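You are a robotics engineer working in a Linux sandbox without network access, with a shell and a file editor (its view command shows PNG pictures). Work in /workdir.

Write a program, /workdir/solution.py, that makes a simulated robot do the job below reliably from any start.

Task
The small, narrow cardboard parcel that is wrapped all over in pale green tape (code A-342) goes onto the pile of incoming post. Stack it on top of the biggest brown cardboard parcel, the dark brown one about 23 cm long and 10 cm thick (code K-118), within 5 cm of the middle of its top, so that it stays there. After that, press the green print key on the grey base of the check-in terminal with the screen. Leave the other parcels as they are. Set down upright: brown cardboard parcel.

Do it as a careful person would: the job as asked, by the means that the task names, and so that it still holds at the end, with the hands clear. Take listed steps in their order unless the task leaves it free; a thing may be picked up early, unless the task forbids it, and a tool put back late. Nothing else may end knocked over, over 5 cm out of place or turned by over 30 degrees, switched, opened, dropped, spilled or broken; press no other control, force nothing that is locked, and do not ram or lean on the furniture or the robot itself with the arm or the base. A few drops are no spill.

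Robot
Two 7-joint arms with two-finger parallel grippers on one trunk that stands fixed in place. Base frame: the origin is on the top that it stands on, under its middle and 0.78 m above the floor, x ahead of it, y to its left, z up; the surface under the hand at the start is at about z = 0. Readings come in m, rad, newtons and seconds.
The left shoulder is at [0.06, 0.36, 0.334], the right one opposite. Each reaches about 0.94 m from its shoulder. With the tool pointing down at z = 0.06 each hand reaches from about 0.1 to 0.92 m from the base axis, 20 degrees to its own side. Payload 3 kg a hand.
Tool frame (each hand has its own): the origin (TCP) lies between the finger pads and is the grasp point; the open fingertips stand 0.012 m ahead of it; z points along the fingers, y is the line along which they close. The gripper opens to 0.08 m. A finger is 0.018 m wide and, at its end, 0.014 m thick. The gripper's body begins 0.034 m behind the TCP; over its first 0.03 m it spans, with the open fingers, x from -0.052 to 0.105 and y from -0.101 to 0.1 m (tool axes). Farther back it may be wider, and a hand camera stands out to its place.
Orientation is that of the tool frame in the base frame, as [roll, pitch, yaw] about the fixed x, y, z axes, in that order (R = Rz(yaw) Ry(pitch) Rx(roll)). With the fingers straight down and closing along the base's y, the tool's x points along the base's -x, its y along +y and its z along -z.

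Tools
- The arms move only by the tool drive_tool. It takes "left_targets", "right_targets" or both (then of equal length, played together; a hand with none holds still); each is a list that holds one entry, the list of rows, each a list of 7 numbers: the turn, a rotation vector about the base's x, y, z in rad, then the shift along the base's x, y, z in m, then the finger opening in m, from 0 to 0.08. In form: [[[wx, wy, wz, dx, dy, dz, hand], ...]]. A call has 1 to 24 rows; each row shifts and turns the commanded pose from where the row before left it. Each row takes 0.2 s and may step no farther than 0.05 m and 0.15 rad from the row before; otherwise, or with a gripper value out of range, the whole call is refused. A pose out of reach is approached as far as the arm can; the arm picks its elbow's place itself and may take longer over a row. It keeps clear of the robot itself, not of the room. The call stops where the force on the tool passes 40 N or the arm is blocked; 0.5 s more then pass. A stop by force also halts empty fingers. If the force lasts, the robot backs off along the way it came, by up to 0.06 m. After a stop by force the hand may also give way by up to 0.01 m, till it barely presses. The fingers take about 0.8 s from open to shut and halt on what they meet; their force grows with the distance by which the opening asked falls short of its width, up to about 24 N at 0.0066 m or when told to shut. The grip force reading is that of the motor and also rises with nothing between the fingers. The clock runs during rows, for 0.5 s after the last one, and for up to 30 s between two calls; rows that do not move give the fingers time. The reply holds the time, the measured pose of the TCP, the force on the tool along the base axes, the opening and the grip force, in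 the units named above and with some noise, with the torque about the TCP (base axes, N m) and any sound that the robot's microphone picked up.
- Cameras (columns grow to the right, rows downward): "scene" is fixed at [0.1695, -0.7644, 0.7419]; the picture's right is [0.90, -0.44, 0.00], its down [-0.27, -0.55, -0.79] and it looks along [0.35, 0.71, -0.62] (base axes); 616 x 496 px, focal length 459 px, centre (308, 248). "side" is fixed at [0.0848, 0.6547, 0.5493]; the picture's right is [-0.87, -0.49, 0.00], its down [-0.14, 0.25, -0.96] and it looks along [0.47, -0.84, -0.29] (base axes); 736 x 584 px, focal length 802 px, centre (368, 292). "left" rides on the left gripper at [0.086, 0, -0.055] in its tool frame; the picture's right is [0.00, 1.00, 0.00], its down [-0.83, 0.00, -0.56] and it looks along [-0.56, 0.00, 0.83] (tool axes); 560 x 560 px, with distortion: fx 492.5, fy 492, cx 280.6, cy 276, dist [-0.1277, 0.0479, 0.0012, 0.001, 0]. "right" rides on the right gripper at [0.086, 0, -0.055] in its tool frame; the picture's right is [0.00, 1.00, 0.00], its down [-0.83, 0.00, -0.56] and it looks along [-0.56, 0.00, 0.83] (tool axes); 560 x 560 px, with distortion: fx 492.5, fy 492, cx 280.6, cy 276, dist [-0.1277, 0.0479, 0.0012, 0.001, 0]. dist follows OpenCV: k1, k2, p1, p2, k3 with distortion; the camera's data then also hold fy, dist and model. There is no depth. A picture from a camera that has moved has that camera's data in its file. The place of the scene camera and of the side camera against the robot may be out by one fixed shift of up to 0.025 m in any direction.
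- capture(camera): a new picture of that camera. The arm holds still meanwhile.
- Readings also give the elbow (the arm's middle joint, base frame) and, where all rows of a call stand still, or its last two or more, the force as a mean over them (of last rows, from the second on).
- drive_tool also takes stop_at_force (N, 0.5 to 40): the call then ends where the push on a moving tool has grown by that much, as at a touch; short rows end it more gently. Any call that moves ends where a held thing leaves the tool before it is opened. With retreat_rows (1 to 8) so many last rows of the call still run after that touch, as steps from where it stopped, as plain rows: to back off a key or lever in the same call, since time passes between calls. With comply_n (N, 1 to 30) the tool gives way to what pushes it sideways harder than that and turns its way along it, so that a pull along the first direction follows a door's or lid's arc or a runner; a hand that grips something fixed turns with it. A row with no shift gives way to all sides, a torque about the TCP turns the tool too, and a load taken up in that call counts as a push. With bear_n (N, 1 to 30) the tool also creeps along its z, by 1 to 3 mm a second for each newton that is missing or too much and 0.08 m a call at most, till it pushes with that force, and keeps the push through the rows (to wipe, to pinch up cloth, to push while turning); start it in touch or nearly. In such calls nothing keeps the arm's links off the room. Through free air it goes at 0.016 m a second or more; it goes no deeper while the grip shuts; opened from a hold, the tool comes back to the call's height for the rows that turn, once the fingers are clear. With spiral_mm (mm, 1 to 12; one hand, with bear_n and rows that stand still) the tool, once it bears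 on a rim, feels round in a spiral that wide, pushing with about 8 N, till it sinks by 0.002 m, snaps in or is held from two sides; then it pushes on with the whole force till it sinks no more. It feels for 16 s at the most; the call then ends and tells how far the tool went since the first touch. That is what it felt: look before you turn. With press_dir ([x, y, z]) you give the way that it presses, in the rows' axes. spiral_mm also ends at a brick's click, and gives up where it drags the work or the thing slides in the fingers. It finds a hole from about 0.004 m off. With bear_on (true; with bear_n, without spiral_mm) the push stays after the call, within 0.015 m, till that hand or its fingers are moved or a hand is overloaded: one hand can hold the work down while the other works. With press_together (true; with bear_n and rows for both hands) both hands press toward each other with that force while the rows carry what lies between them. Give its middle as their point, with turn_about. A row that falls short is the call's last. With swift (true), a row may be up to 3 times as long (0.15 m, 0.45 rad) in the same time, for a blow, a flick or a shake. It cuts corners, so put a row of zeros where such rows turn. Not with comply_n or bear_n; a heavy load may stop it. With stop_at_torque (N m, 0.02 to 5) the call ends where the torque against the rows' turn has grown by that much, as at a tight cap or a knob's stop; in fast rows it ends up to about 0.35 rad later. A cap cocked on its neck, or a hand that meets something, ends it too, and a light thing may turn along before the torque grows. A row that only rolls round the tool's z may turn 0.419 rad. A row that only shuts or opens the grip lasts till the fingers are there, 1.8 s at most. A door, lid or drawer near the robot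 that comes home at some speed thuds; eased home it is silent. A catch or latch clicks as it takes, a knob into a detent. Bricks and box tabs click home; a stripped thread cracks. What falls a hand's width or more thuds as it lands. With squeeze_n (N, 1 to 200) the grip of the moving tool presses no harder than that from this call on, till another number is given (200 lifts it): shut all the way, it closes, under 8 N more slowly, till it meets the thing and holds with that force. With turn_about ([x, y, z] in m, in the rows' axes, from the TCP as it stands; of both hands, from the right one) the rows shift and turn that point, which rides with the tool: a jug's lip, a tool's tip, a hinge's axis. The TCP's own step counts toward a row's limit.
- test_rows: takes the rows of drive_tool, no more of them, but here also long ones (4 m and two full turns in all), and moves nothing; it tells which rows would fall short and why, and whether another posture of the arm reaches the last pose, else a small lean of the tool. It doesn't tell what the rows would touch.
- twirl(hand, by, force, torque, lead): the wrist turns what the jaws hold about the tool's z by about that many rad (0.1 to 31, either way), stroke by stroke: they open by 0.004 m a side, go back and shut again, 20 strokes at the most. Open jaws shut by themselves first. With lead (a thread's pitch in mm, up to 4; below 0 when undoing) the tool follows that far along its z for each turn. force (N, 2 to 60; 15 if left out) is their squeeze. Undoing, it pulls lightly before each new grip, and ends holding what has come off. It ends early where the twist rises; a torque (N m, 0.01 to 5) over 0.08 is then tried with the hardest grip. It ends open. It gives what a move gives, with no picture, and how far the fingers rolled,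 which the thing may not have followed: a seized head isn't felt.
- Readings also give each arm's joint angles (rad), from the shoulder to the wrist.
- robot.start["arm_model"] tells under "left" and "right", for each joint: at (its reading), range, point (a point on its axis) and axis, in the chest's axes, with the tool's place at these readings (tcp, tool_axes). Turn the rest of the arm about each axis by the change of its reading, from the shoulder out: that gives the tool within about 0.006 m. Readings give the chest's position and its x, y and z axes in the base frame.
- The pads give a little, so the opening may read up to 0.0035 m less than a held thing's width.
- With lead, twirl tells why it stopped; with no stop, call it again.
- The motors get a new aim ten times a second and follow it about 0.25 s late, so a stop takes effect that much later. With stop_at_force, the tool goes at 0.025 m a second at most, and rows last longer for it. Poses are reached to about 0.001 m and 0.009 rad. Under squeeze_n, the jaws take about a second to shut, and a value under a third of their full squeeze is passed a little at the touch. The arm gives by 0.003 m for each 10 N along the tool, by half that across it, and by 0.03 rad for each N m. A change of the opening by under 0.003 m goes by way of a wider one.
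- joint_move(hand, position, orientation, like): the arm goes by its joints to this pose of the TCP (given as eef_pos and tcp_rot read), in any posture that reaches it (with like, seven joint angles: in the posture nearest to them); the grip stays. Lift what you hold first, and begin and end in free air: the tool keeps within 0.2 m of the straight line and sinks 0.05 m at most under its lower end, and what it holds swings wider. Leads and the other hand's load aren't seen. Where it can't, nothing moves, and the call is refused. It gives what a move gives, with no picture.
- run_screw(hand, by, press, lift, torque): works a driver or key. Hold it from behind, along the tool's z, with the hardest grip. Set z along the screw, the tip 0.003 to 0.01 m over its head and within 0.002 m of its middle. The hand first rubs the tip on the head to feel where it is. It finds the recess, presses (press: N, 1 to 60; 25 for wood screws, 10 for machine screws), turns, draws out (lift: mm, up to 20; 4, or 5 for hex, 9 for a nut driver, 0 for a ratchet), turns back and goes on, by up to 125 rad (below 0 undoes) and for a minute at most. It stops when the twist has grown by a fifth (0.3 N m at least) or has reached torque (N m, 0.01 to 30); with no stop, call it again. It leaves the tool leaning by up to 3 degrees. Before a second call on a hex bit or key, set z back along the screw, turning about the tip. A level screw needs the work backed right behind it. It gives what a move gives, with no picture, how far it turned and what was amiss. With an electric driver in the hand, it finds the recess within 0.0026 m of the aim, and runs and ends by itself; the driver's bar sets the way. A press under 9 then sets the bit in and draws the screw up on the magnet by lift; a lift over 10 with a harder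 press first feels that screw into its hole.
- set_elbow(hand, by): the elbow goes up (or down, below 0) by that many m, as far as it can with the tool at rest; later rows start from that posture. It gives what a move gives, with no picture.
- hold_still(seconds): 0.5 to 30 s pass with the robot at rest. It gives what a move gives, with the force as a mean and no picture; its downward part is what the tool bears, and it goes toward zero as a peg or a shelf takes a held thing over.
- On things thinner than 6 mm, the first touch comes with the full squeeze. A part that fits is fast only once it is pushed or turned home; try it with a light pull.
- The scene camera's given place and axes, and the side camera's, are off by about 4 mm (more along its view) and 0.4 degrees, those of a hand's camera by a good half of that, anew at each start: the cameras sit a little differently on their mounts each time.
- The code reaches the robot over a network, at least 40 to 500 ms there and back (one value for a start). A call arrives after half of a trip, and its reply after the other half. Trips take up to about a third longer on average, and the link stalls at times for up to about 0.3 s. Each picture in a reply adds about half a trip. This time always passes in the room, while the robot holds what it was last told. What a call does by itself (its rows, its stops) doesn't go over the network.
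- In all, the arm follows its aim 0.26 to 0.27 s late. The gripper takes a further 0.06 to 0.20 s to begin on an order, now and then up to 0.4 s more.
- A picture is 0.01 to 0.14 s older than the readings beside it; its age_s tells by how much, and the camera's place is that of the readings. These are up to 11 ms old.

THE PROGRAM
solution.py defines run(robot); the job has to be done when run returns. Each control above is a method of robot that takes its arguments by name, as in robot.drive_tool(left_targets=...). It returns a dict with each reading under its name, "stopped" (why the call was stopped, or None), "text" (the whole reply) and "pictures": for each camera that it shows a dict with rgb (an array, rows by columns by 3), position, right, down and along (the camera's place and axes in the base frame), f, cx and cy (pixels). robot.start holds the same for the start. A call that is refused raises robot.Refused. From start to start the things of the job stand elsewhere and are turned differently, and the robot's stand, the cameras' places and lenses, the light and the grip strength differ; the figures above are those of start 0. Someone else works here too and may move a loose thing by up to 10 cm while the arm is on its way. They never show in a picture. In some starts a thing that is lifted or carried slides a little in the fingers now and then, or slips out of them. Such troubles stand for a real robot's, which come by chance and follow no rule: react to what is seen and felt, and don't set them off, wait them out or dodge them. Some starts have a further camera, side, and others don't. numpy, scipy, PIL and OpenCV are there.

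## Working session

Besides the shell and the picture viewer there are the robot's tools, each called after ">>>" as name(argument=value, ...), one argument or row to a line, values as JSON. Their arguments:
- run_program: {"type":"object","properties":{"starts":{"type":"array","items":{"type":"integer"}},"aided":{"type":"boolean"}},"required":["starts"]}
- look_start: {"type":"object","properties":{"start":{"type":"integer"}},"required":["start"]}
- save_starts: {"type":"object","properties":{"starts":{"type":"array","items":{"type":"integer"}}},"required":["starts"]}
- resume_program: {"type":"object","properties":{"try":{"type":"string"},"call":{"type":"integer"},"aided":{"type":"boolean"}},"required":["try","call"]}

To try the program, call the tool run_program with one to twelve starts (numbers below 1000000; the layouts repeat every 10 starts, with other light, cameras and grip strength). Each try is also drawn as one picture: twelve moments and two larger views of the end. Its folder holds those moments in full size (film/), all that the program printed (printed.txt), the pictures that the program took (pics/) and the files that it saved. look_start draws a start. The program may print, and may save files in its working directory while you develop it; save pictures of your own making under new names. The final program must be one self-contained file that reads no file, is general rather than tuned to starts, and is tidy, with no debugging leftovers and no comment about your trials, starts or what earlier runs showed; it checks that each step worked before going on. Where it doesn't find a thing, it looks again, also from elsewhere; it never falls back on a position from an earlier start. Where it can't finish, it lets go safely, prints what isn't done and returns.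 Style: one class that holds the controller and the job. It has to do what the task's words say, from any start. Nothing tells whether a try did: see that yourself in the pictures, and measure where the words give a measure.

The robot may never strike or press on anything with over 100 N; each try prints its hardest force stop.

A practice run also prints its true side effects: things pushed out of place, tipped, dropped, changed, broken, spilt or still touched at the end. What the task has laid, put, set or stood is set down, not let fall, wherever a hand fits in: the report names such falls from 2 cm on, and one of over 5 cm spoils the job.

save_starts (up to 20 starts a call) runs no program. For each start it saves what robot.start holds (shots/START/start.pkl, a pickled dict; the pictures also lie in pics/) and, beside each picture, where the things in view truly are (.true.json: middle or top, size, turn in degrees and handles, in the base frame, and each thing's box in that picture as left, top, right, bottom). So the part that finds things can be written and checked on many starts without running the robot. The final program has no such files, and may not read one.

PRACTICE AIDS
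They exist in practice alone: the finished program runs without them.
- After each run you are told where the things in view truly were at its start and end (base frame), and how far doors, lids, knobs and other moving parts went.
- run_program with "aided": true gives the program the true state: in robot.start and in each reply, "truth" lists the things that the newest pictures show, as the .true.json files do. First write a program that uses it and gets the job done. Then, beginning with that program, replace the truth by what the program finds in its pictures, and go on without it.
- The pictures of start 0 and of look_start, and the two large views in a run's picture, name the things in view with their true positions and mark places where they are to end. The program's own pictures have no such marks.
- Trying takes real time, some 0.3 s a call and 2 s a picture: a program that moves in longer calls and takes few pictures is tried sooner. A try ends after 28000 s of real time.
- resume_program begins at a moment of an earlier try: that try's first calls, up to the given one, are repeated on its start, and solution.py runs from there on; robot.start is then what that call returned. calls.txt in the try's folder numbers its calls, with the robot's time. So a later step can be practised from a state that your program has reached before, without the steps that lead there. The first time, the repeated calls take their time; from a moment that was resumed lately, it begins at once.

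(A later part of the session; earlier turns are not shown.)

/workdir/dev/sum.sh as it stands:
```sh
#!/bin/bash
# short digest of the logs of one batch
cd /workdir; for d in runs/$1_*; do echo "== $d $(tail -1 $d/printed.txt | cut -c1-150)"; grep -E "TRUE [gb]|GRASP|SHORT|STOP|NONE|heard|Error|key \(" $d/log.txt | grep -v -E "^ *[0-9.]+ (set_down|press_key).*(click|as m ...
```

View /workdir/runs/015_start11/film.png

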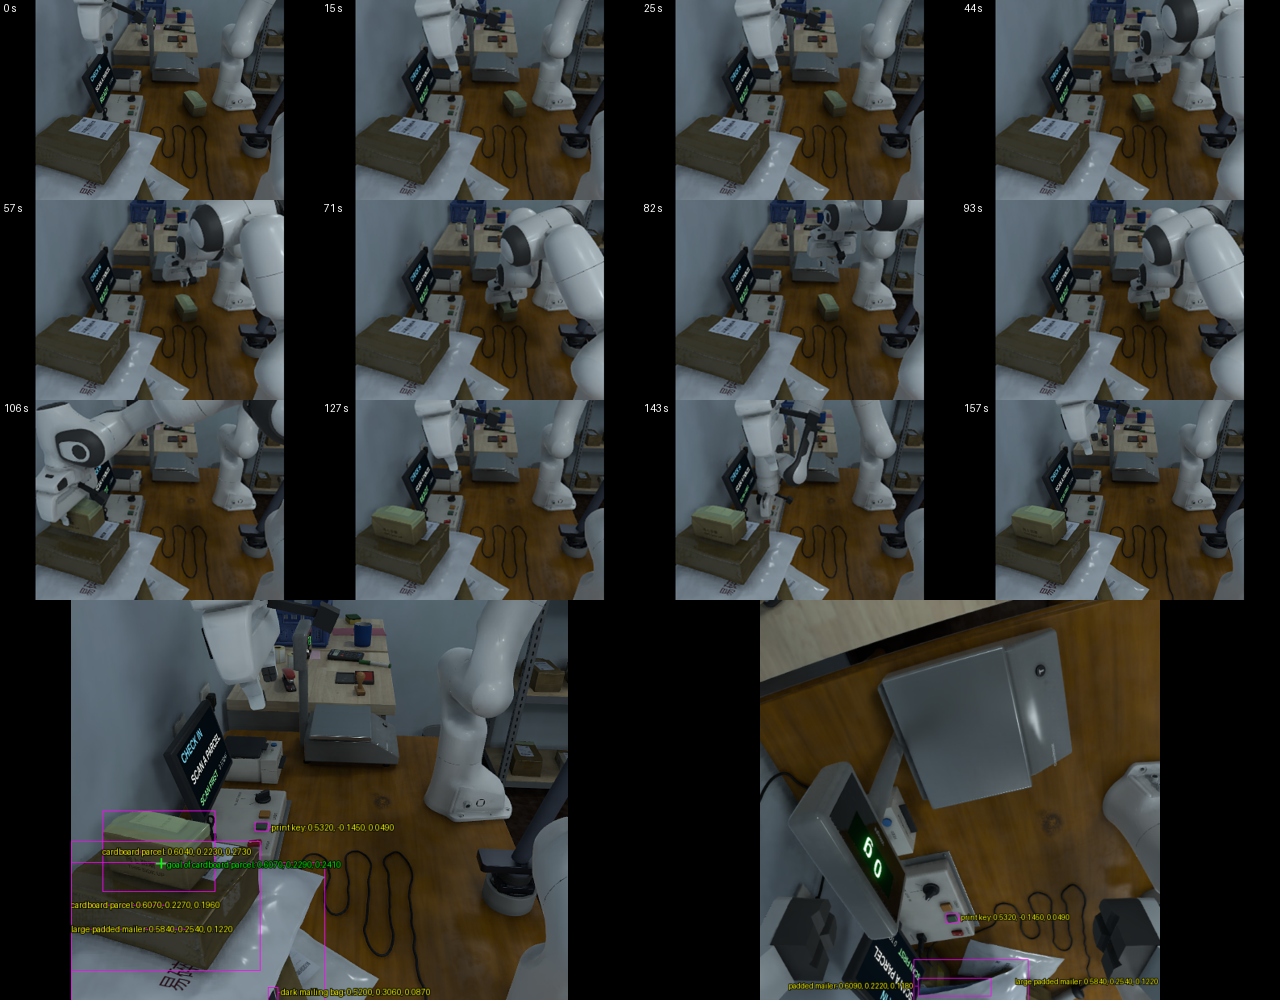

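```bash
cd /workdir && cut -c1-175 runs/015_start11/log.txt | sed -n 14,75p
```

```text
  measure_brown (0.605 0.224 0.241) 165 misfit 1.2 fill 1.00 ERR along -1.3 lat -3.5 z 2.6 yaw -0.0
 10.8 park l 3 (0.421 0.250 0.501) w 0.0799 F (0.0 0.3 0.9) T (0.03 -0.02 0.04) q (0.3 -0.4 0.0 2.0 0.1 1.7 0.3) 
 14.4 look_around r 13 (0.421 -0.301 0.471) w 0.0801 F (-0.2 -1.1 0.1) T (0.00 -0.01 -0.02) q (-0.0 -0.2 0.1 1.9 0.1 2.0 0.1) 
  look r look_around #3
  see_green (0.232 -0.270 0.071) 111 misfit 0.7 fill 0.98 ERR along -1.6 lat -1.0 z -0.4 yaw 0.4
 18.5 park r 13 (0.332 -0.778 0.551) w 0.0801 F (0.2 0.5 -0.3) T (-0.03 0.02 0.01) q (0.1 -0.3 -0.9 1.7 -0.2 1.6 -2.1) 
  GRASP {'hand': 'left', 'heading': -1.2, 'lean': 0.3, 'offset': -0.05, 'direct': 0.0, 'cost': 6.89} tests 42
 34.7 close_in l 8 (0.353 -0.041 0.421) w 0.0799 F (0.2 -1.1 -0.6) T (0.03 0.02 0.01) q (0.5 -0.2 0.4 2.1 0.1 1.3 0.3) 
 37.1 close_in l 8 (0.188 -0.155 0.182) w 0.0799 F (-0.7 -0.5 0.6) T (-0.02 0.01 -0.02) q (0.7 0.1 0.6 2.5 -0.4 0.3 0.4) 
  look l close_in #4
  see_green (0.230 -0.269 0.072) 112 misfit 0.8 fill 0.99 ERR along -3.5 lat -2.7 z 0.0 yaw 0.8
 39.1 close_in l 3 (0.205 -0.207 0.108) w 0.0799 F (-0.6 0.5 0.0) T (0.01 -0.01 0.00) q (0.9 0.4 0.3 2.2 -0.7 0.2 0.7) 
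  look l close_in #5
  TRUE g [0.292, -0.233, 0.036] -161.0 0
  see_green NONE
 41.1 close_in l 3 (0.186 -0.156 0.190) w 0.0799 F (1.0 -0.8 -0.2) T (0.03 0.03 -0.01) q (0.7 0.1 0.6 2.5 -0.3 0.3 0.4) 
  look l find_green #6
  see_green (0.287 -0.231 0.071) 110 misfit 1.3 fill 0.99 ERR along -3.7 lat -3.6 z -0.0 yaw 0.7
  GRASP {'hand': 'left', 'heading': -1.23, 'lean': 0.0, 'offset': 0.0, 'direct': 1.0, 'cost': 0.01} tests 1
 43.7 close_in l 3 (0.279 -0.204 0.197) w 0.0799 F (-0.4 -0.6 -0.5) T (-0.04 -0.02 0.01) q (0.7 0.4 0.6 2.0 -0.3 0.8 0.2) 
  look l close_in #7
  see_green (0.289 -0.234 0.072) 110 misfit 0.8 fill 1.00 ERR along 0.1 lat -2.7 z 0.2 yaw 0.5
 45.8 close_in l 3 (0.289 -0.236 0.105) w 0.0799 F (-0.3 0.8 1.1) T (0.06 0.01 0.00) q (0.8 0.6 0.5 1.9 -0.4 0.7 0.2) 
  look l close_in #8
  see_green (0.290 -0.234 0.072) 109 misfit 0.9 fill 1.01 ERR along 0.6 lat -1.9 z 0.3 yaw 0.5
 47.4 pick l 1 (0.291 -0.236 0.101) w 0.0799 F (0.0 0.1 0.5) T (-0.01 0.00 -0.02) q (0.8 0.7 0.5 1.9 -0.4 0.7 0.2) 
 50.6 pick l 12 (0.290 -0.234 0.046) w 0.0799 F (-0.4 -0.3 0.2) T (-0.04 -0.02 -0.04) q (0.8 0.8 0.4 1.8 -0.5 0.7 0.3) 
 52.6 set_fingers l 1 (0.290 -0.234 0.046) w 0.0669 F (0.2 0.4 0.2) T (0.02 -0.05 -0.05) q (0.8 0.8 0.4 1.8 -0.5 0.7 0.3) 
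 55.2 put_on_pile l 4 (0.290 -0.234 0.124) w 0.0000 F (0.5 0.0 -0.4) T (0.00 0.01 0.00) q (0.7 0.6 0.5 1.9 -0.4 0.8 0.2) STOP stopped in row 4 (left hand): the held thing left
  SHORT of (0.290 -0.234 0.126 -1.231 0.000) at (0.290 -0.234 0.124 -1.227 0.000) 
 56.6 withdraw l 3 (0.291 -0.234 0.164) w 0.0000 F (-0.1 -0.7 -1.0) T (-0.01 0.00 -0.01) q (0.7 0.5 0.5 1.9 -0.3 0.8 0.2) 
 58.5 set_fingers l 1 (0.291 -0.234 0.164) w 0.0800 F (0.0 0.2 -0.6) T (-0.01 0.02 0.03) q (0.7 0.5 0.5 1.9 -0.3 0.8 0.2) 
 60.1 withdraw l 4 (0.291 -0.233 0.224) w 0.0800 F (0.7 -0.5 -1.2) T (0.00 0.02 0.00) q (0.7 0.4 0.6 1.8 -0.3 0.9 0.2) 
 61.4 withdraw l 2 (0.281 -0.205 0.285) w 0.0800 F (0.5 0.0 -0.6) T (0.00 -0.01 -0.04) q (0.6 0.3 0.6 1.9 -0.2 1.0 0.1) 
  look l find_green #9
  TRUE g [0.279, -0.23, 0.036] -161.0 0
  see_green (0.277 -0.232 0.071) 110 misfit 0.8 fill 1.00 ERR along 1.3 lat -2.8 z -0.4 yaw 0.5
  GRASP {'hand': 'left', 'heading': -1.23, 'lean': 0.0, 'offset': 0.0, 'direct': 1.0, 'cost': 0.0} tests 1
 63.8 close_in l 3 (0.268 -0.205 0.197) w 0.0800 F (0.3 -0.5 1.2) T (-0.02 -0.02 0.00) q (0.7 0.4 0.6 2.0 -0.3 0.8 0.2) 
  look l close_in #10
  see_green (0.277 -0.231 0.071) 109 misfit 0.9 fill 1.00 ERR along 0.6 lat -2.3 z -0.1 yaw 0.4
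 65.8 close_in l 3 (0.278 -0.235 0.104) w 0.0800 F (-0.5 -0.6 0.7) T (0.00 0.00 0.00) q (0.8 0.6 0.5 1.9 -0.4 0.7 0.3) 
  look l close_in #11
  see_green (0.278 -0.232 0.071) 109 misfit 1.0 fill 1.01 ERR along 1.6 lat -1.9 z -0.1 yaw 0.2
 67.5 pick l 1 (0.278 -0.234 0.100) w 0.0800 F (-0.2 -0.4 -0.3) T (0.00 -0.01 0.01) q (0.8 0.6 0.5 1.9 -0.4 0.7 0.2) 
 70.5 pick l 11 (0.277 -0.233 0.045) w 0.0800 F (-0.8 -0.1 0.1) T (-0.02 -0.01 0.02) q (0.8 0.7 0.4 1.9 -0.5 0.6 0.3) 
 72.5 set_fingers l 1 (0.278 -0.233 0.045) w 0.0669 F (0.3 -0.1 0.7) T (-0.06 -0.04 -0.02) q (0.8 0.7 0.4 1.9 -0.5 0.6 0.3) 
 74.3 put_on_pile l 5 (0.278 -0.234 0.124) w 0.0678 F (-0.1 0.5 0.3) T (0.00 0.00 -0.02) q (0.8 0.6 0.5 1.9 -0.4 0.8 0.2) 
 75.5 put_on_pile l 20 (0.282 -0.226 0.135) w 0.0002 F (0.2 0.0 0.7) T (0.03 0.03 -0.03) q (0.7 0.6 0.5 1.9 -0.4 0.8 0.2) STOP stopped in row 2 (left hand): the held thing lef
  SHORT of (0.605 0.224 0.321 -0.262 0.000) at (0.282 -0.226 0.135 -1.236 -0.000) 
 76.9 withdraw l 3 (0.281 -0.225 0.172) w 0.0002 F (0.5 0.4 -0.9) T (-0.06 0.00 0.02) q (0.7 0.5 0.5 1.9 -0.3 0.8 0.2) 
 78.8 set_fingers l 1 (0.281 -0.225 0.172) w 0.0798 F (-0.1 0.4 0.2) T (-0.01 0.00 0.02) q (0.7 0.5 0.5 1.9 -0.3 0.8 0.2) 
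 80.4 withdraw l 4 (0.281 -0.224 0.232) w 0.0798 F (-0.7 -0.1 -0.1) T (-0.03 0.05 -0.04) q (0.7 0.4 0.6 1.9 -0.3 0.9 0.1) 
 81.8 withdraw l 2 (0.271 -0.195 0.291) w 0.0798 F (-1.4 0.5 0.6) T (-0.01 -0.03 0.00) q (0.6 0.2 0.6 2.0 -0.1 1.0 0.1) 
  look l find_green #12
  TRUE g [0.268, -0.237, 0.036] -164.0 0
  see_green (0.266 -0.238 0.071) 107 misfit 0.8 fill 1.00 ERR along 0.1 lat -2.4 z -0.3 yaw 0.9
  GRASP {'hand': 'left', 'heading': -1.28, 'lean': 0.0, 'offset': 0.0, 'direct': 1.0, 'cost': 0.01} tests 1
 84.2 close_in l 3 (0.258 -0.211 0.195) w 0.0798 F (-0.8 0.3 -0.2) T (0.01 -0.02 -0.02) q (0.7 0.4 0.6 2.0 -0.3 0.8 0.1) 
  look l close_in #13
  see_green (0.266 -0.237 0.071) 107 misfit 0.8 fill 1.00 ERR along -0.3 lat -2.2 z -0.1 yaw 0.8
 86.2 close_in l 3 (0.266 -0.238 0.106) w 0.0798 F (-0.3 -0.1 0.4) T (0.04 -0.02 0.00) q (0.8 0.6 0.5 1.9 -0.4 0.7 0.2) 
```

>>> run_program(
  starts=[20,21,28,30,31,38,40,41,48,50,51,58],
  aided=true,
)

```text
start 20: the program ran to its end; ended at 151 s after 136 calls; force stops 0; side effects: box green tape tipped; box green tape was dropped, not set down; picture: runs/016_start20/film.png
truly, at the start (base frame, m): cardboard parcel middle [0.32, -0.404, 0.036], turned -75.0 degrees; cardboard parcel middle [0.607, 0.177, 0.196], turned -105.0 degrees; print key middle [0.532, -0.195, 0.049], slid to -0.0 (shut 0.0, open 0.003); large padded mailer middle [0.584, 0.204, 0.122], turned -95.0 degrees; padded mailer middle [0.609, 0.172, 0.118], turned -95.0 degrees; mode dial middle [0.548, -0.312, 0.054], turned to -40.0 degrees (shut -40.0, open 40.0)
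truly, at the end (base frame, m): cardboard parcel middle [0.311, -0.106, 0.038], turned -152.0 degrees; cardboard parcel middle [0.607, 0.177, 0.196], turned -105.0 degrees; print key middle [0.532, -0.195, 0.049], slid to -0.0 (shut 0.0, open 0.003); large padded mailer middle [0.584, 0.204, 0.122], turned -95.0 degrees; dark mailing bag middle [0.52, 0.256, 0.087], turned -74.0 degrees; padded mailer middle [0.609, 0.172, 0.118], turned -95.0 degrees
truly, parts that move: print key slides from 0 (shut) to 3 (open) mm: -0 at the start, -0 to -0 on the way, -0 at the end; mode dial turns from -40 (shut) to 40 (open) degrees: -40 at the start, -40 to -40 on the way, -40 at the end; undo key slides from 0 (shut) to 3 (open) mm: -0 at the start, -0 to -0 on the way, -0 at the end; feed key slides from 0 (shut) to 3 (open) mm: -0 at the start, -0 to -0 on the way, -0 at the end; printer lid turns from 0 (shut) to 105 (open) degrees: -0 at the start, -0 to -0 on the way, -0 at the end; terminal power switch turns from -12 (shut) to 12 (open) degrees: 12 at the start, 12 to 12 on the way, 12 at the end
Not done: stacking the green parcel and pressing the print key (the green parcel isn't to be seen standing upright).

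start 21: the program ran to its end; ended at 114 s after 132 calls; force stops 0; side effects: none; picture: runs/016_start21/film.png
truly, at the start (base frame, m): cardboard parcel middle [0.234, -0.271, 0.036], turned -159.0 degrees; cardboard parcel middle [0.607, 0.227, 0.196], turned -105.0 degrees; print key middle [0.532, -0.145, 0.049], slid to -0.0 (shut 0.0, open 0.003); parcel terminal plug middle [0.77, -0.38, 0.16], turned -90.0 degrees; printer lid middle [0.639, -0.47, 0.085], turned to -0.0 degrees (shut 0.0, open 105.0); feed key middle [0.555, -0.5, 0.08], slid to -0.0 (shut 0.0, open 0.003); label printer plug middle [0.77, -0.62, 0.16], turned -90.0 degrees; label printer middle [0.61, -0.47, 0.039], turned -90.0 degrees; mode dial middle [0.548, -0.262, 0.054], turned to -40.0 degrees (shut -40.0, open 40.0); parcel terminal cord middle [0.733, -0.366, 0.04]; large padded mailer middle [0.584, 0.254, 0.122], turned -95.0 degrees; undo key middle [0.532, -0.192, 0.049], slid to -0.0 (shut 0.0, open 0.003); padded mailer middle [0.609, 0.222, 0.118], turned -95.0 degrees
truly, at the end (base frame, m): cardboard parcel middle [0.603, 0.221, 0.273], turned -105.0 degrees; cardboard parcel middle [0.607, 0.227, 0.196], turned -106.0 degrees; print key middle [0.532, -0.145, 0.049], slid to -0.0 (shut 0.0, open 0.003); large padded mailer middle [0.584, 0.254, 0.122], turned -95.0 degrees; padded mailer middle [0.609, 0.222, 0.118], turned -95.0 degrees; dark mailing bag middle [0.52, 0.306, 0.087], turned -74.0 degrees
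truly, parts that move: print key slides from 0 (shut) to 3 (open) mm: -0 at the start, -0 to 3 on the way, -0 at the end; printer lid turns from 0 (shut) to 105 (open) degrees: -0 at the start, -0 to -0 on the way, -0 at the end; feed key slides from 0 (shut) to 3 (open) mm: -0 at the start, -0 to -0 on the way, -0 at the end; mode dial turns from -40 (shut) to 40 (open) degrees: -40 at the start, -40 to -40 on the way, -40 at the end; undo key slides from 0 (shut) to 3 (open) mm: -0 at the start, -0 to -0 on the way, -0 at the end; terminal power switch turns from -12 (shut) to 12 (open) degrees: 12 at the start, 12 to 12 on the way, 12 at the end
Done: the green parcel stands on the brown one and the print key was pressed.

start 28: the program ran to its end; ended at 147 s after 141 calls; force stops 0; side effects: none; picture: runs/016_start28/film.png
truly, at the start (base frame, m): cardboard parcel middle [0.216, -0.212, 0.036], turned -166.0 degrees; cardboard parcel middle [0.607, 0.277, 0.196], turned -105.0 degrees; print key middle [0.532, -0.095, 0.049], slid to -0.0 (shut 0.0, open 0.003); parcel terminal plug middle [0.77, -0.33, 0.16], turned -90.0 degrees; large padded mailer middle [0.584, 0.304, 0.122], turned -95.0 degrees; printer lid middle [0.639, -0.42, 0.085], turned to -0.0 degrees (shut 0.0, open 105.0); padded mailer middle [0.609, 0.272, 0.118], turned -95.0 degrees; mode dial middle [0.548, -0.212, 0.054], turned to -40.0 degrees (shut -40.0, open 40.0); feed key middle [0.555, -0.45, 0.08], slid to -0.0 (shut 0.0, open 0.003); undo key middle [0.532, -0.142, 0.049], slid to -0.0 (shut 0.0, open 0.003); label printer middle [0.61, -0.42, 0.039], turned -90.0 degrees; parcel terminal cord middle [0.733, -0.316, 0.04]; dark mailing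 bag middle [0.52, 0.356, 0.087], turned -74.0 degrees; label printer plug middle [0.77, -0.57, 0.16], turned -90.0 degrees
truly, at the end (base frame, m): cardboard parcel middle [0.606, 0.277, 0.274], turned -105.0 degrees; cardboard parcel middle [0.607, 0.277, 0.196], turned -105.0 degrees; print key middle [0.532, -0.095, 0.049], slid to -0.0 (shut 0.0, open 0.003); large padded mailer middle [0.584, 0.304, 0.122], turned -95.0 degrees; padded mailer middle [0.609, 0.272, 0.118], turned -95.0 degrees; dark mailing bag middle [0.52, 0.356, 0.087], turned -74.0 degrees; rubber stamp middle [0.31, -0.86, 0.129], turned -80.0 degrees
truly, parts that move: print key slides from 0 (shut) to 3 (open) mm: -0 at the start, -0 to 3 on the way, -0 at the end; printer lid turns from 0 (shut) to 105 (open) degrees: -0 at the start, -0 to -0 on the way, -0 at the end; mode dial turns from -40 (shut) to 40 (open) degrees: -40 at the start, -40 to -40 on the way, -40 at the end; feed key slides from 0 (shut) to 3 (open) mm: -0 at the start, -0 to -0 on the way, -0 at the end; undo key slides from 0 (shut) to 3 (open) mm: -0 at the start, -0 to -0 on the way, -0 at the end; terminal power switch turns from -12 (shut) to 12 (open) degrees: 12 at the start, 12 to 12 on the way, 12 at the end; parcel scale tare button slides from 0 (shut) to 2 (open) mm: -0 at the start, -0 to -0 on the way, -0 at the end
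Done: the green parcel stands on the brown one and the print key was pressed.

start 30: the program ran to its end; ended at 130 s after 82 calls; force stops 0; side effects: none; picture: runs/016_start30/film.png
truly, at the start (base frame, m): cardboard parcel middle [0.32, -0.404, 0.036], turned -75.0 degrees; cardboard parcel middle [0.607, 0.177, 0.196], turned -105.0 degrees; print key middle [0.532, -0.195, 0.049], slid to -0.0 (shut 0.0, open 0.003); large padded mailer middle [0.584, 0.204, 0.122], turned -95.0 degrees; padded mailer middle [0.609, 0.172, 0.118], turned -95.0 degrees; dark mailing bag middle [0.52, 0.256, 0.087], turned -74.0 degrees; feed key middle [0.555, -0.55, 0.08], slid to -0.0 (shut 0.0, open 0.003); parcel terminal plug middle [0.77, -0.43, 0.16], turned -90.0 degrees; terminal power switch middle [0.536, -0.13, 0.048], turned to 12.0 degrees (shut -12.0, open 12.0); scanner plug middle [0.635, -0.135, 0.069], turned -90.0 degrees; printer lid middle [0.639, -0.52, 0.085], turned to -0.0 degrees (shut 0.0, open 105.0); cardboard parcel middle [0.702, 0.065, 0.056], turned -86.0 degrees
truly, at the end (base frame, m): cardboard parcel middle [0.605, 0.177, 0.274], turned -105.0 degrees; cardboard parcel middle [0.607, 0.177, 0.196], turned -105.0 degrees; print key middle [0.532, -0.195, 0.049], slid to -0.0 (shut 0.0, open 0.003); large padded mailer middle [0.584, 0.204, 0.122], turned -95.0 degrees; padded mailer middle [0.609, 0.172, 0.118], turned -95.0 degrees; dark mailing bag middle [0.52, 0.256, 0.087], turned -74.0 degrees
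truly, parts that move: print key slides from 0 (shut) to 3 (open) mm: -0 at the start, -0 to 2.9 on the way, -0 at the end; feed key slides from 0 (shut) to 3 (open) mm: -0 at the start, -0 to -0 on the way, -0 at the end; terminal power switch turns from -12 (shut) to 12 (open) degrees: 12 at the start, 12 to 12 on the way, 12 at the end; printer lid turns from 0 (shut) to 105 (open) degrees: -0 at the start, -0 to -0 on the way, -0 at the end; mode dial turns from -40 (shut) to 40 (open) degrees: -40 at the start, -40 to -40 on the way, -40 at the end; undo key slides from 0 (shut) to 3 (open) mm: -0 at the start, -0 to -0 on the way, -0 at the end; parcel scale tare button slides from 0 (shut) to 2 (open) mm: -0 at the start, -0 to -0 on the way, -0 at the end
Done: the green parcel stands on the brown one and the print key was pressed.

start 31: the program ran to its end; ended at 137 s after 138 calls; force stops 0; side effects: none; picture: runs/016_start31/film.png
truly, at the start (base frame, m): cardboard parcel middle [0.234, -0.271, 0.036], turned -159.0 degrees; cardboard parcel middle [0.607, 0.227, 0.196], turned -105.0 degrees; print key middle [0.532, -0.145, 0.049], slid to -0.0 (shut 0.0, open 0.003); large padded mailer middle [0.584, 0.254, 0.122], turned -95.0 degrees; padded mailer middle [0.609, 0.222, 0.118], turned -95.0 degrees; parcel terminal plug middle [0.77, -0.38, 0.16], turned -90.0 degrees; dark mailing bag middle [0.52, 0.306, 0.087], turned -74.0 degrees; printer lid middle [0.639, -0.47, 0.085], turned to -0.0 degrees (shut 0.0, open 105.0); feed key middle [0.555, -0.5, 0.08], slid to -0.0 (shut 0.0, open 0.003)
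truly, at the end (base frame, m): cardboard parcel middle [0.604, 0.223, 0.273], turned -106.0 degrees; cardboard parcel middle [0.607, 0.227, 0.196], turned -105.0 degrees; print key middle [0.532, -0.145, 0.049], slid to -0.0 (shut 0.0, open 0.003); large padded mailer middle [0.584, 0.254, 0.122], turned -95.0 degrees; padded mailer middle [0.609, 0.222, 0.118], turned -95.0 degrees; dark mailing bag middle [0.52, 0.306, 0.087], turned -74.0 degrees
truly, parts that move: print key slides from 0 (shut) to 3 (open) mm: -0 at the start, -0 to 3 on the way, -0 at the end; printer lid turns from 0 (shut) to 105 (open) degrees: -0 at the start, -0 to -0 on the way, -0 at the end; feed key slides from 0 (shut) to 3 (open) mm: -0 at the start, -0 to -0 on the way, -0 at the end; mode dial turns from -40 (shut) to 40 (open) degrees: -40 at the start, -40 to -40 on the way, -40 at the end; undo key slides from 0 (shut) to 3 (open) mm: -0 at the start, -0 to -0 on the way, -0 at the end; terminal power switch turns from -12 (shut) to 12 (open) degrees: 12 at the start, 12 to 12 on the way, 12 at the end; parcel scale tare button slides from 0 (shut) to 2 (open) mm: -0 at the start, -0 to -0 on the way, -0 at the end
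Done: the green parcel stands on the brown one and the print key was pressed.

start 38: the program ran to its end; ended at 157 s after 125 calls; force stops 0; side effects: none; picture: runs/016_start38/film.png
truly, at the start (base frame, m): cardboard parcel middle [0.216, -0.212, 0.036], turned -166.0 degrees; cardboard parcel middle [0.607, 0.277, 0.196], turned -105.0 degrees; print key middle [0.532, -0.095, 0.049], slid to -0.0 (shut 0.0, open 0.003); large padded mailer middle [0.584, 0.304, 0.122], turned -95.0 degrees; padded mailer middle [0.609, 0.272, 0.118], turned -95.0 degrees; dark mailing bag middle [0.52, 0.356, 0.087], turned -74.0 degrees; cardboard parcel middle [0.702, 0.165, 0.056], turned -86.0 degrees; cardboard parcel middle [0.589, 0.356, 0.035], turned -76.0 degrees; scanner plug middle [0.635, -0.035, 0.069], turned -90.0 degrees; cardboard parcel middle [0.702, 0.405, 0.056], turned -98.0 degrees; mode dial middle [0.548, -0.212, 0.054], turned to -40.0 degrees (shut -40.0, open 40.0); parcel terminal plug middle [0.77, -0.33, 0.16], turned -90.0 degrees; terminal power switch middle [0.536, -0.03, 0.048], turned to 12.0 degrees (shut -12.0, open 12.0)
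truly, at the end (base frame, m): cardboard parcel middle [0.604, 0.274, 0.273], turned -105.0 degrees; cardboard parcel middle [0.607, 0.277, 0.196], turned -106.0 degrees; print key middle [0.532, -0.095, 0.049], slid to -0.0 (shut 0.0, open 0.003); large padded mailer middle [0.584, 0.304, 0.122], turned -95.0 degrees; padded mailer middle [0.609, 0.272, 0.118], turned -95.0 degrees; dark mailing bag middle [0.52, 0.356, 0.087], turned -74.0 degrees; rubber stamp middle [0.31, -0.86, 0.129], turned -80.0 degrees
truly, parts that move: print key slides from 0 (shut) to 3 (open) mm: -0 at the start, -0 to 3 on the way, -0 at the end; mode dial turns from -40 (shut) to 40 (open) degrees: -40 at the start, -40 to -40 on the way, -40 at the end; terminal power switch turns from -12 (shut) to 12 (open) degrees: 12 at the start, 12 to 12 on the way, 12 at the end; feed key slides from 0 (shut) to 3 (open) mm: -0 at the start, -0 to -0 on the way, -0 at the end; undo key slides from 0 (shut) to 3 (open) mm: -0 at the start, -0 to -0 on the way, -0 at the end; parcel scale tare button slides from 0 (shut) to 2 (open) mm: -0 at the start, -0 to -0 on the way, -0 at the end; printer lid turns from 0 (shut) to 105 (open) degrees: -0 at the start, -0 to -0 on the way, -0 at the end
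Done: the green parcel stands on the brown one and the print key was pressed.

start 40: the program ran to its end; ended at 99 s after 79 calls; force stops 0; side effects: none; picture: runs/016_start40/film.png
truly, at the start (base frame, m): cardboard parcel middle [0.32, -0.404, 0.036], turned -75.0 degrees; cardboard parcel middle [0.607, 0.177, 0.196], turned -105.0 degrees; print key middle [0.532, -0.195, 0.049], slid to -0.0 (shut 0.0, open 0.003); large padded mailer middle [0.584, 0.204, 0.122], turned -95.0 degrees; padded mailer middle [0.609, 0.172, 0.118], turned -95.0 degrees; scanner plug middle [0.635, -0.135, 0.069], turned -90.0 degrees; cardboard parcel middle [0.702, 0.065, 0.056], turned -86.0 degrees; terminal power switch middle [0.536, -0.13, 0.048], turned to 12.0 degrees (shut -12.0, open 12.0); dark mailing bag middle [0.52, 0.256, 0.087], turned -74.0 degrees; mode dial middle [0.548, -0.312, 0.054], turned to -40.0 degrees (shut -40.0, open 40.0); undo key middle [0.532, -0.242, 0.049], slid to -0.0 (shut 0.0, open 0.003); parcel terminal plug middle [0.77, -0.43, 0.16], turned -90.0 degrees
truly, at the end (base frame, m): cardboard parcel middle [0.607, 0.174, 0.273], turned 75.0 degrees; cardboard parcel middle [0.607, 0.177, 0.196], turned -105.0 degrees; print key middle [0.532, -0.195, 0.049], slid to -0.0 (shut 0.0, open 0.003); large padded mailer middle [0.584, 0.204, 0.122], turned -95.0 degrees; padded mailer middle [0.609, 0.172, 0.118], turned -95.0 degrees; dark mailing bag middle [0.52, 0.256, 0.087], turned -74.0 degrees
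truly, parts that move: print key slides from 0 (shut) to 3 (open) mm: -0 at the start, -0 to 3 on the way, -0 at the end; terminal power switch turns from -12 (shut) to 12 (open) degrees: 12 at the start, 12 to 12 on the way, 12 at the end; mode dial turns from -40 (shut) to 40 (open) degrees: -40 at the start, -40 to -40 on the way, -40 at the end; undo key slides from 0 (shut) to 3 (open) mm: -0 at the start, -0 to -0 on the way, -0 at the end; feed key slides from 0 (shut) to 3 (open) mm: -0 at the start, -0 to -0 on the way, -0 at the end; printer lid turns from 0 (shut) to 105 (open) degrees: -0 at the start, -0 to -0 on the way, -0 at the end
Done: the green parcel stands on the brown one and the print key was pressed.

start 41: the program ran to its end; ended at 126 s after 93 calls; force stops 0; side effects: none; picture: runs/016_start41/film.png
truly, at the start (base frame, m): cardboard parcel middle [0.234, -0.271, 0.036], turned -159.0 degrees; cardboard parcel middle [0.607, 0.227, 0.196], turned -105.0 degrees; print key middle [0.532, -0.145, 0.049], slid to -0.0 (shut 0.0, open 0.003); large padded mailer middle [0.584, 0.254, 0.122], turned -95.0 degrees; parcel terminal plug middle [0.77, -0.38, 0.16], turned -90.0 degrees; padded mailer middle [0.609, 0.222, 0.118], turned -95.0 degrees; printer lid middle [0.639, -0.47, 0.085], turned to -0.0 degrees (shut 0.0, open 105.0); feed key middle [0.555, -0.5, 0.08], slid to -0.0 (shut 0.0, open 0.003); mode dial middle [0.548, -0.262, 0.054], turned to -40.0 degrees (shut -40.0, open 40.0); dark mailing bag middle [0.52, 0.306, 0.087], turned -74.0 degrees; label printer middle [0.61, -0.47, 0.039], turned -90.0 degrees; undo key middle [0.532, -0.192, 0.049], slid to -0.0 (shut 0.0, open 0.003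); cardboard parcel middle [0.702, 0.115, 0.056], turned -86.0 degrees; label printer plug middle [0.77, -0.62, 0.16], turned -90.0 degrees; parcel terminal cord middle [0.733, -0.366, 0.04]
truly, at the end (base frame, m): cardboard parcel middle [0.605, 0.224, 0.273], turned -106.0 degrees; cardboard parcel middle [0.607, 0.227, 0.196], turned -106.0 degrees; print key middle [0.532, -0.145, 0.049], slid to -0.0 (shut 0.0, open 0.003); large padded mailer middle [0.584, 0.254, 0.122], turned -95.0 degrees; padded mailer middle [0.609, 0.222, 0.118], turned -95.0 degrees; dark mailing bag middle [0.52, 0.306, 0.087], turned -74.0 degrees
truly, parts that move: print key slides from 0 (shut) to 3 (open) mm: -0 at the start, -0 to 3 on the way, -0 at the end; printer lid turns from 0 (shut) to 105 (open) degrees: -0 at the start, -0 to -0 on the way, -0 at the end; feed key slides from 0 (shut) to 3 (open) mm: -0 at the start, -0 to -0 on the way, -0 at the end; mode dial turns from -40 (shut) to 40 (open) degrees: -40 at the start, -40 to -40 on the way, -40 at the end; undo key slides from 0 (shut) to 3 (open) mm: -0 at the start, -0 to -0 on the way, -0 at the end; terminal power switch turns from -12 (shut) to 12 (open) degrees: 12 at the start, 12 to 12 on the way, 12 at the end
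Done: the green parcel stands on the brown one and the print key was pressed.

start 48: the program ran to its end; ended at 83 s after 56 calls; force stops 0; side effects: none; picture: runs/016_start48/film.png
truly, at the start (base frame, m): cardboard parcel middle [0.216, -0.212, 0.036], turned -166.0 degrees; cardboard parcel middle [0.607, 0.277, 0.196], turned -105.0 degrees; print key middle [0.532, -0.095, 0.049], slid to -0.0 (shut 0.0, open 0.003); large padded mailer middle [0.584, 0.304, 0.122], turned -95.0 degrees; padded mailer middle [0.609, 0.272, 0.118], turned -95.0 degrees; parcel terminal plug middle [0.77, -0.33, 0.16], turned -90.0 degrees; dark mailing bag middle [0.52, 0.356, 0.087], turned -74.0 degrees
truly, at the end (base frame, m): cardboard parcel middle [0.606, 0.275, 0.273], turned -106.0 degrees; cardboard parcel middle [0.607, 0.277, 0.196], turned -105.0 degrees; print key middle [0.532, -0.095, 0.049], slid to -0.0 (shut 0.0, open 0.003); large padded mailer middle [0.584, 0.304, 0.122], turned -95.0 degrees; padded mailer middle [0.609, 0.272, 0.118], turned -95.0 degrees; rubber stamp middle [0.31, -0.86, 0.129], turned -80.0 degrees; dark mailing bag middle [0.52, 0.356, 0.087], turned -74.0 degrees
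truly, parts that move: print key slides from 0 (shut) to 3 (open) mm: -0 at the start, -0 to 3 on the way, -0 at the end; feed key slides from 0 (shut) to 3 (open) mm: -0 at the start, -0 to -0 on the way, -0 at the end; mode dial turns from -40 (shut) to 40 (open) degrees: -40 at the start, -40 to -40 on the way, -40 at the end; terminal power switch turns from -12 (shut) to 12 (open) degrees: 12 at the start, 12 to 12 on the way, 12 at the end; undo key slides from 0 (shut) to 3 (open) mm: -0 at the start, -0 to -0 on the way, -0 at the end; printer lid turns from 0 (shut) to 105 (open) degrees: -0 at the start, -0 to -0 on the way, -0 at the end
Done: the green parcel stands on the brown one and the print key was pressed.

start 50: the program ran to its end; ended at 247 s after 140 calls; force stops 0; side effects: none; picture: runs/016_start50/film.png
truly, at the start (base frame, m): cardboard parcel middle [0.32, -0.404, 0.036], turned -75.0 degrees; cardboard parcel middle [0.607, 0.177, 0.196], turned -105.0 degrees; print key middle [0.532, -0.195, 0.049], slid to -0.0 (shut 0.0, open 0.003); large padded mailer middle [0.584, 0.204, 0.122], turned -95.0 degrees; parcel terminal plug middle [0.77, -0.43, 0.16], turned -90.0 degrees; padded mailer middle [0.609, 0.172, 0.118], turned -95.0 degrees; mode dial middle [0.548, -0.312, 0.054], turned to -40.0 degrees (shut -40.0, open 40.0)
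truly, at the end (base frame, m): cardboard parcel middle [0.607, 0.173, 0.273], turned -105.0 degrees; cardboard parcel middle [0.607, 0.177, 0.196], turned -105.0 degrees; print key middle [0.532, -0.195, 0.049], slid to -0.0 (shut 0.0, open 0.003); large padded mailer middle [0.584, 0.204, 0.122], turned -95.0 degrees; dark mailing bag middle [0.52, 0.256, 0.087], turned -74.0 degrees; padded mailer middle [0.609, 0.172, 0.118], turned -95.0 degrees
truly, parts that move: print key slides from 0 (shut) to 3 (open) mm: -0 at the start, -0 to 3 on the way, -0 at the end; mode dial turns from -40 (shut) to 40 (open) degrees: -40 at the start, -40 to -40 on the way, -40 at the end; undo key slides from 0 (shut) to 3 (open) mm: -0 at the start, -0 to -0 on the way, -0 at the end; feed key slides from 0 (shut) to 3 (open) mm: -0 at the start, -0 to -0 on the way, -0 at the end; printer lid turns from 0 (shut) to 105 (open) degrees: -0 at the start, -0 to -0 on the way, -0 at the end; terminal power switch turns from -12 (shut) to 12 (open) degrees: 12 at the start, 12 to 12 on the way, 12 at the end
Not done: the last check (the green parcel isn't to be seen standing upright).

start 51: the program ran to its end; ended at 103 s after 123 calls; force stops 0; side effects: none; picture: runs/016_start51/film.png
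truly, at the start (base frame, m): cardboard parcel middle [0.234, -0.271, 0.036], turned -159.0 degrees; cardboard parcel middle [0.607, 0.227, 0.196], turned -105.0 degrees; print key middle [0.532, -0.145, 0.049], slid to -0.0 (shut 0.0, open 0.003); large padded mailer middle [0.584, 0.254, 0.122], turned -95.0 degrees; padded mailer middle [0.609, 0.222, 0.118], turned -95.0 degrees; parcel terminal plug middle [0.77, -0.38, 0.16], turned -90.0 degrees; mode dial middle [0.548, -0.262, 0.054], turned to -40.0 degrees (shut -40.0, open 40.0); undo key middle [0.532, -0.192, 0.049], slid to -0.0 (shut 0.0, open 0.003); dark mailing bag middle [0.52, 0.306, 0.087], turned -74.0 degrees; scanner plug middle [0.635, -0.085, 0.069], turned -90.0 degrees; printer lid middle [0.639, -0.47, 0.085], turned to -0.0 degrees (shut 0.0, open 105.0); cardboard parcel middle [0.702, 0.115, 0.056], turned -86.0 degrees; feed key middle [0.555, -0.5, 0.08], slid to -0.0 (shut 0.0, open 0.003); cardboard parcel middle [0.702, 0.355, 0.056], turned -98.0 degrees; terminal power switch middle [0.536, -0.08, 0.048], turned to 12.0 degrees (shut -12.0, open 12.0); cardboard parcel middle [0.589, 0.306, 0.035], turned -76.0 degrees
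truly, at the end (base frame, m): cardboard parcel middle [0.601, 0.222, 0.273], turned -106.0 degrees; cardboard parcel middle [0.607, 0.227, 0.196], turned -106.0 degrees; print key middle [0.532, -0.145, 0.049], slid to -0.0 (shut 0.0, open 0.003); large padded mailer middle [0.584, 0.254, 0.122], turned -95.0 degrees; padded mailer middle [0.609, 0.222, 0.118], turned -95.0 degrees; dark mailing bag middle [0.52, 0.306, 0.087], turned -74.0 degrees
truly, parts that move: print key slides from 0 (shut) to 3 (open) mm: -0 at the start, -0 to 3 on the way, -0 at the end; mode dial turns from -40 (shut) to 40 (open) degrees: -40 at the start, -40 to -40 on the way, -40 at the end; undo key slides from 0 (shut) to 3 (open) mm: -0 at the start, -0 to -0 on the way, -0 at the end; printer lid turns from 0 (shut) to 105 (open) degrees: -0 at the start, -0 to -0 on the way, -0 at the end; feed key slides from 0 (shut) to 3 (open) mm: -0 at the start, -0 to -0 on the way, -0 at the end; terminal power switch turns from -12 (shut) to 12 (open) degrees: 12 at the start, 12 to 12 on the way, 12 at the end
Done: the green parcel stands on the brown one and the print key was pressed.

start 58: the program ran to its end; ended at 101 s after 72 calls; force stops 0; side effects: none; picture: runs/016_start58/film.png
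truly, at the start (base frame, m): cardboard parcel middle [0.216, -0.212, 0.036], turned -166.0 degrees; cardboard parcel middle [0.607, 0.277, 0.196], turned -105.0 degrees; print key middle [0.532, -0.095, 0.049], slid to -0.0 (shut 0.0, open 0.003); large padded mailer middle [0.584, 0.304, 0.122], turned -95.0 degrees; padded mailer middle [0.609, 0.272, 0.118], turned -95.0 degrees; parcel terminal plug middle [0.77, -0.33, 0.16], turned -90.0 degrees; dark mailing bag middle [0.52, 0.356, 0.087], turned -74.0 degrees; printer lid middle [0.639, -0.42, 0.085], turned to -0.0 degrees (shut 0.0, open 105.0)
truly, at the end (base frame, m): cardboard parcel middle [0.606, 0.273, 0.273], turned -105.0 degrees; cardboard parcel middle [0.607, 0.277, 0.196], turned -106.0 degrees; print key middle [0.532, -0.095, 0.049], slid to -0.0 (shut 0.0, open 0.003); large padded mailer middle [0.584, 0.304, 0.122], turned -95.0 degrees; padded mailer middle [0.609, 0.272, 0.118], turned -95.0 degrees; dark mailing bag middle [0.52, 0.356, 0.087], turned -74.0 degrees; rubber stamp middle [0.31, -0.86, 0.129], turned -80.0 degrees
truly, parts that move: print key slides from 0 (shut) to 3 (open) mm: -0 at the start, -0 to 3 on the way, -0 at the end; printer lid turns from 0 (shut) to 105 (open) degrees: -0 at the start, -0 to -0 on the way, -0 at the end; feed key slides from 0 (shut) to 3 (open) mm: -0 at the start, -0 to -0 on the way, -0 at the end; mode dial turns from -40 (shut) to 40 (open) degrees: -40 at the start, -40 to -40 on the way, -40 at the end; terminal power switch turns from -12 (shut) to 12 (open) degrees: 12 at the start, 12 to 12 on the way, 12 at the end; undo key slides from 0 (shut) to 3 (open) mm: -0 at the start, -0 to -0 on the way, -0 at the end
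Done: the green parcel stands on the brown one and the print key was pressed.
```

```bash
cd /workdir && dev/sum.sh 016 150 | grep -v -E "key \(|TRUE b|SHORT|TRUE g \[0.6|GRASP \{'left', [-0-9.]+, 0.0, 0.0, 1.0" | sed -E 's/\(left hand\): the held thing left the tool/LEFT/; s/Done: the green.*/ok/'
```

```text
  TRUE g [0.32, -0.404, 0.036] -75.0 0
  GRASP {'right', 0.27, -0.3, 0.0, 0.0, 4.67} tests 16
  TRUE g [0.252, -0.421, 0.036] -75.0 0
  GRASP {'right', 0.27, -0.3, 0.03, 0.0, 5.08} tests 16
  GRASP {'right', 0.27, -0.5, 0.0, 0.0, 5.32} tests 18
  TRUE g [0.324, -0.239, 0.036] -74.0 0
111.0 put_on_pile l 20 (0.345 -0.109 0.260) w 0.0000 heard: thud STOP  8 LEFT
  TRUE g [0.311, -0.106, 0.038] -152.0 90
  see_green NONE
  see_green NONE
  see_green NONE
  see_green NONE
  see_green NONE
  see_green NONE
  see_green NONE
  see_green NONE
  see_green NONE
== runs/016_start21 ok
  TRUE g [0.234, -0.271, 0.036] -159.0 0
  GRASP {'left', -1.2, 0.3, -0.05, 0.0, 7.84} tests 62
  TRUE g [0.324, -0.247, 0.036] -158.0 0
== runs/016_start28 ok
  TRUE g [0.216, -0.212, 0.036] -166.0 0
  TRUE g [0.217, -0.282, 0.036] -165.0 0
  GRASP {'left', -1.3, 0.3, -0.05, 0.0, 8.14} tests 61
  TRUE g [0.322, -0.248, 0.036] -166.0 0
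== runs/016_start30 ok
  TRUE g [0.32, -0.404, 0.036] -75.0 0
  GRASP {'right', 0.27, 0.0, 0.03, 0.0, 4.13} tests 10
  TRUE g [0.315, -0.245, 0.036] -68.0 0
== runs/016_start31 ok
  TRUE g [0.234, -0.271, 0.036] -159.0 0
  GRASP {'left', -1.2, 0.3, -0.05, 0.0, 7.52} tests 55
  TRUE g [0.26, -0.342, 0.036] -159.0 0
  GRASP {'left', -1.2, 0.0, 0.03, 0.0, 4.67} tests 7
  TRUE g [0.322, -0.244, 0.036] -159.0 0
== runs/016_start38 ok
  TRUE g [0.216, -0.212, 0.036] -166.0 0
  TRUE g [0.222, -0.271, 0.036] -165.0 0
  GRASP {'left', -4.45, 0.0, 0.05, 0.0, 7.21} tests 42
  TRUE g [0.319, -0.236, 0.036] -166.0 0
== runs/016_start40 ok
  TRUE g [0.32, -0.404, 0.036] -75.0 0
  GRASP {'right', 0.27, -0.3, 0.0, 0.0, 4.67} tests 15
  TRUE g [0.289, -0.368, 0.036] -76.0 0
  TRUE g [0.256, -0.33, 0.036] -77.0 0
== runs/016_start41 ok
  TRUE g [0.234, -0.271, 0.036] -159.0 0
  GRASP {'left', -1.2, 0.0, -0.05, 0.0, 6.3} tests 24
  TRUE g [0.322, -0.246, 0.036] -158.0 0
== runs/016_start48 ok
  TRUE g [0.216, -0.212, 0.036] -166.0 0
== runs/016_start50 Not done: the last check (the green parcel isn't to be seen standing upright).
  TRUE g [0.32, -0.404, 0.036] -75.0 0
  GRASP {'right', 0.27, -0.3, 0.0, 0.0, 4.67} tests 13
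  TRUE g [0.322, -0.239, 0.036] -75.0 0
  see_green NONE
  see_green NONE
  see_green NONE
  see_green NONE
  GRASP {'left', 0.26, 0.3, 0.0, 1.0, 2.28} tests 1
117.4 put_on_pile l 4 (0.319 -0.244 0.134) w 0.0002 STOP  4 LEFT
  see_green NONE
  GRASP {'left', 0.26, 0.3, 0.0, 1.0, 2.28} tests 1
  see_green NONE
  see_green NONE
  see_green NONE
  see_green NONE
  see_green NONE
  see_green NONE
  see_green NONE
  see_green NONE
  see_green NONE
  see_green NONE
== runs/016_start51 ok
  TRUE g [0.234, -0.271, 0.036] -159.0 0
  GRASP {'left', -1.2, 0.3, -0.05, 0.0, 7.52} tests 54
  TRUE g [0.322, -0.248, 0.036] -158.0 0
== runs/016_start58 ok
  TRUE g [0.216, -0.212, 0.036] -166.0 0
 32.6 put_on_pile l 20 (0.299 -0.105 0.253) w 0.0000 heard: thud STOP  8 LEFT
  TRUE g [0.249, -0.17, 0.036] -166.0 0
  see_brown NONE
  measure_brown NONE
```

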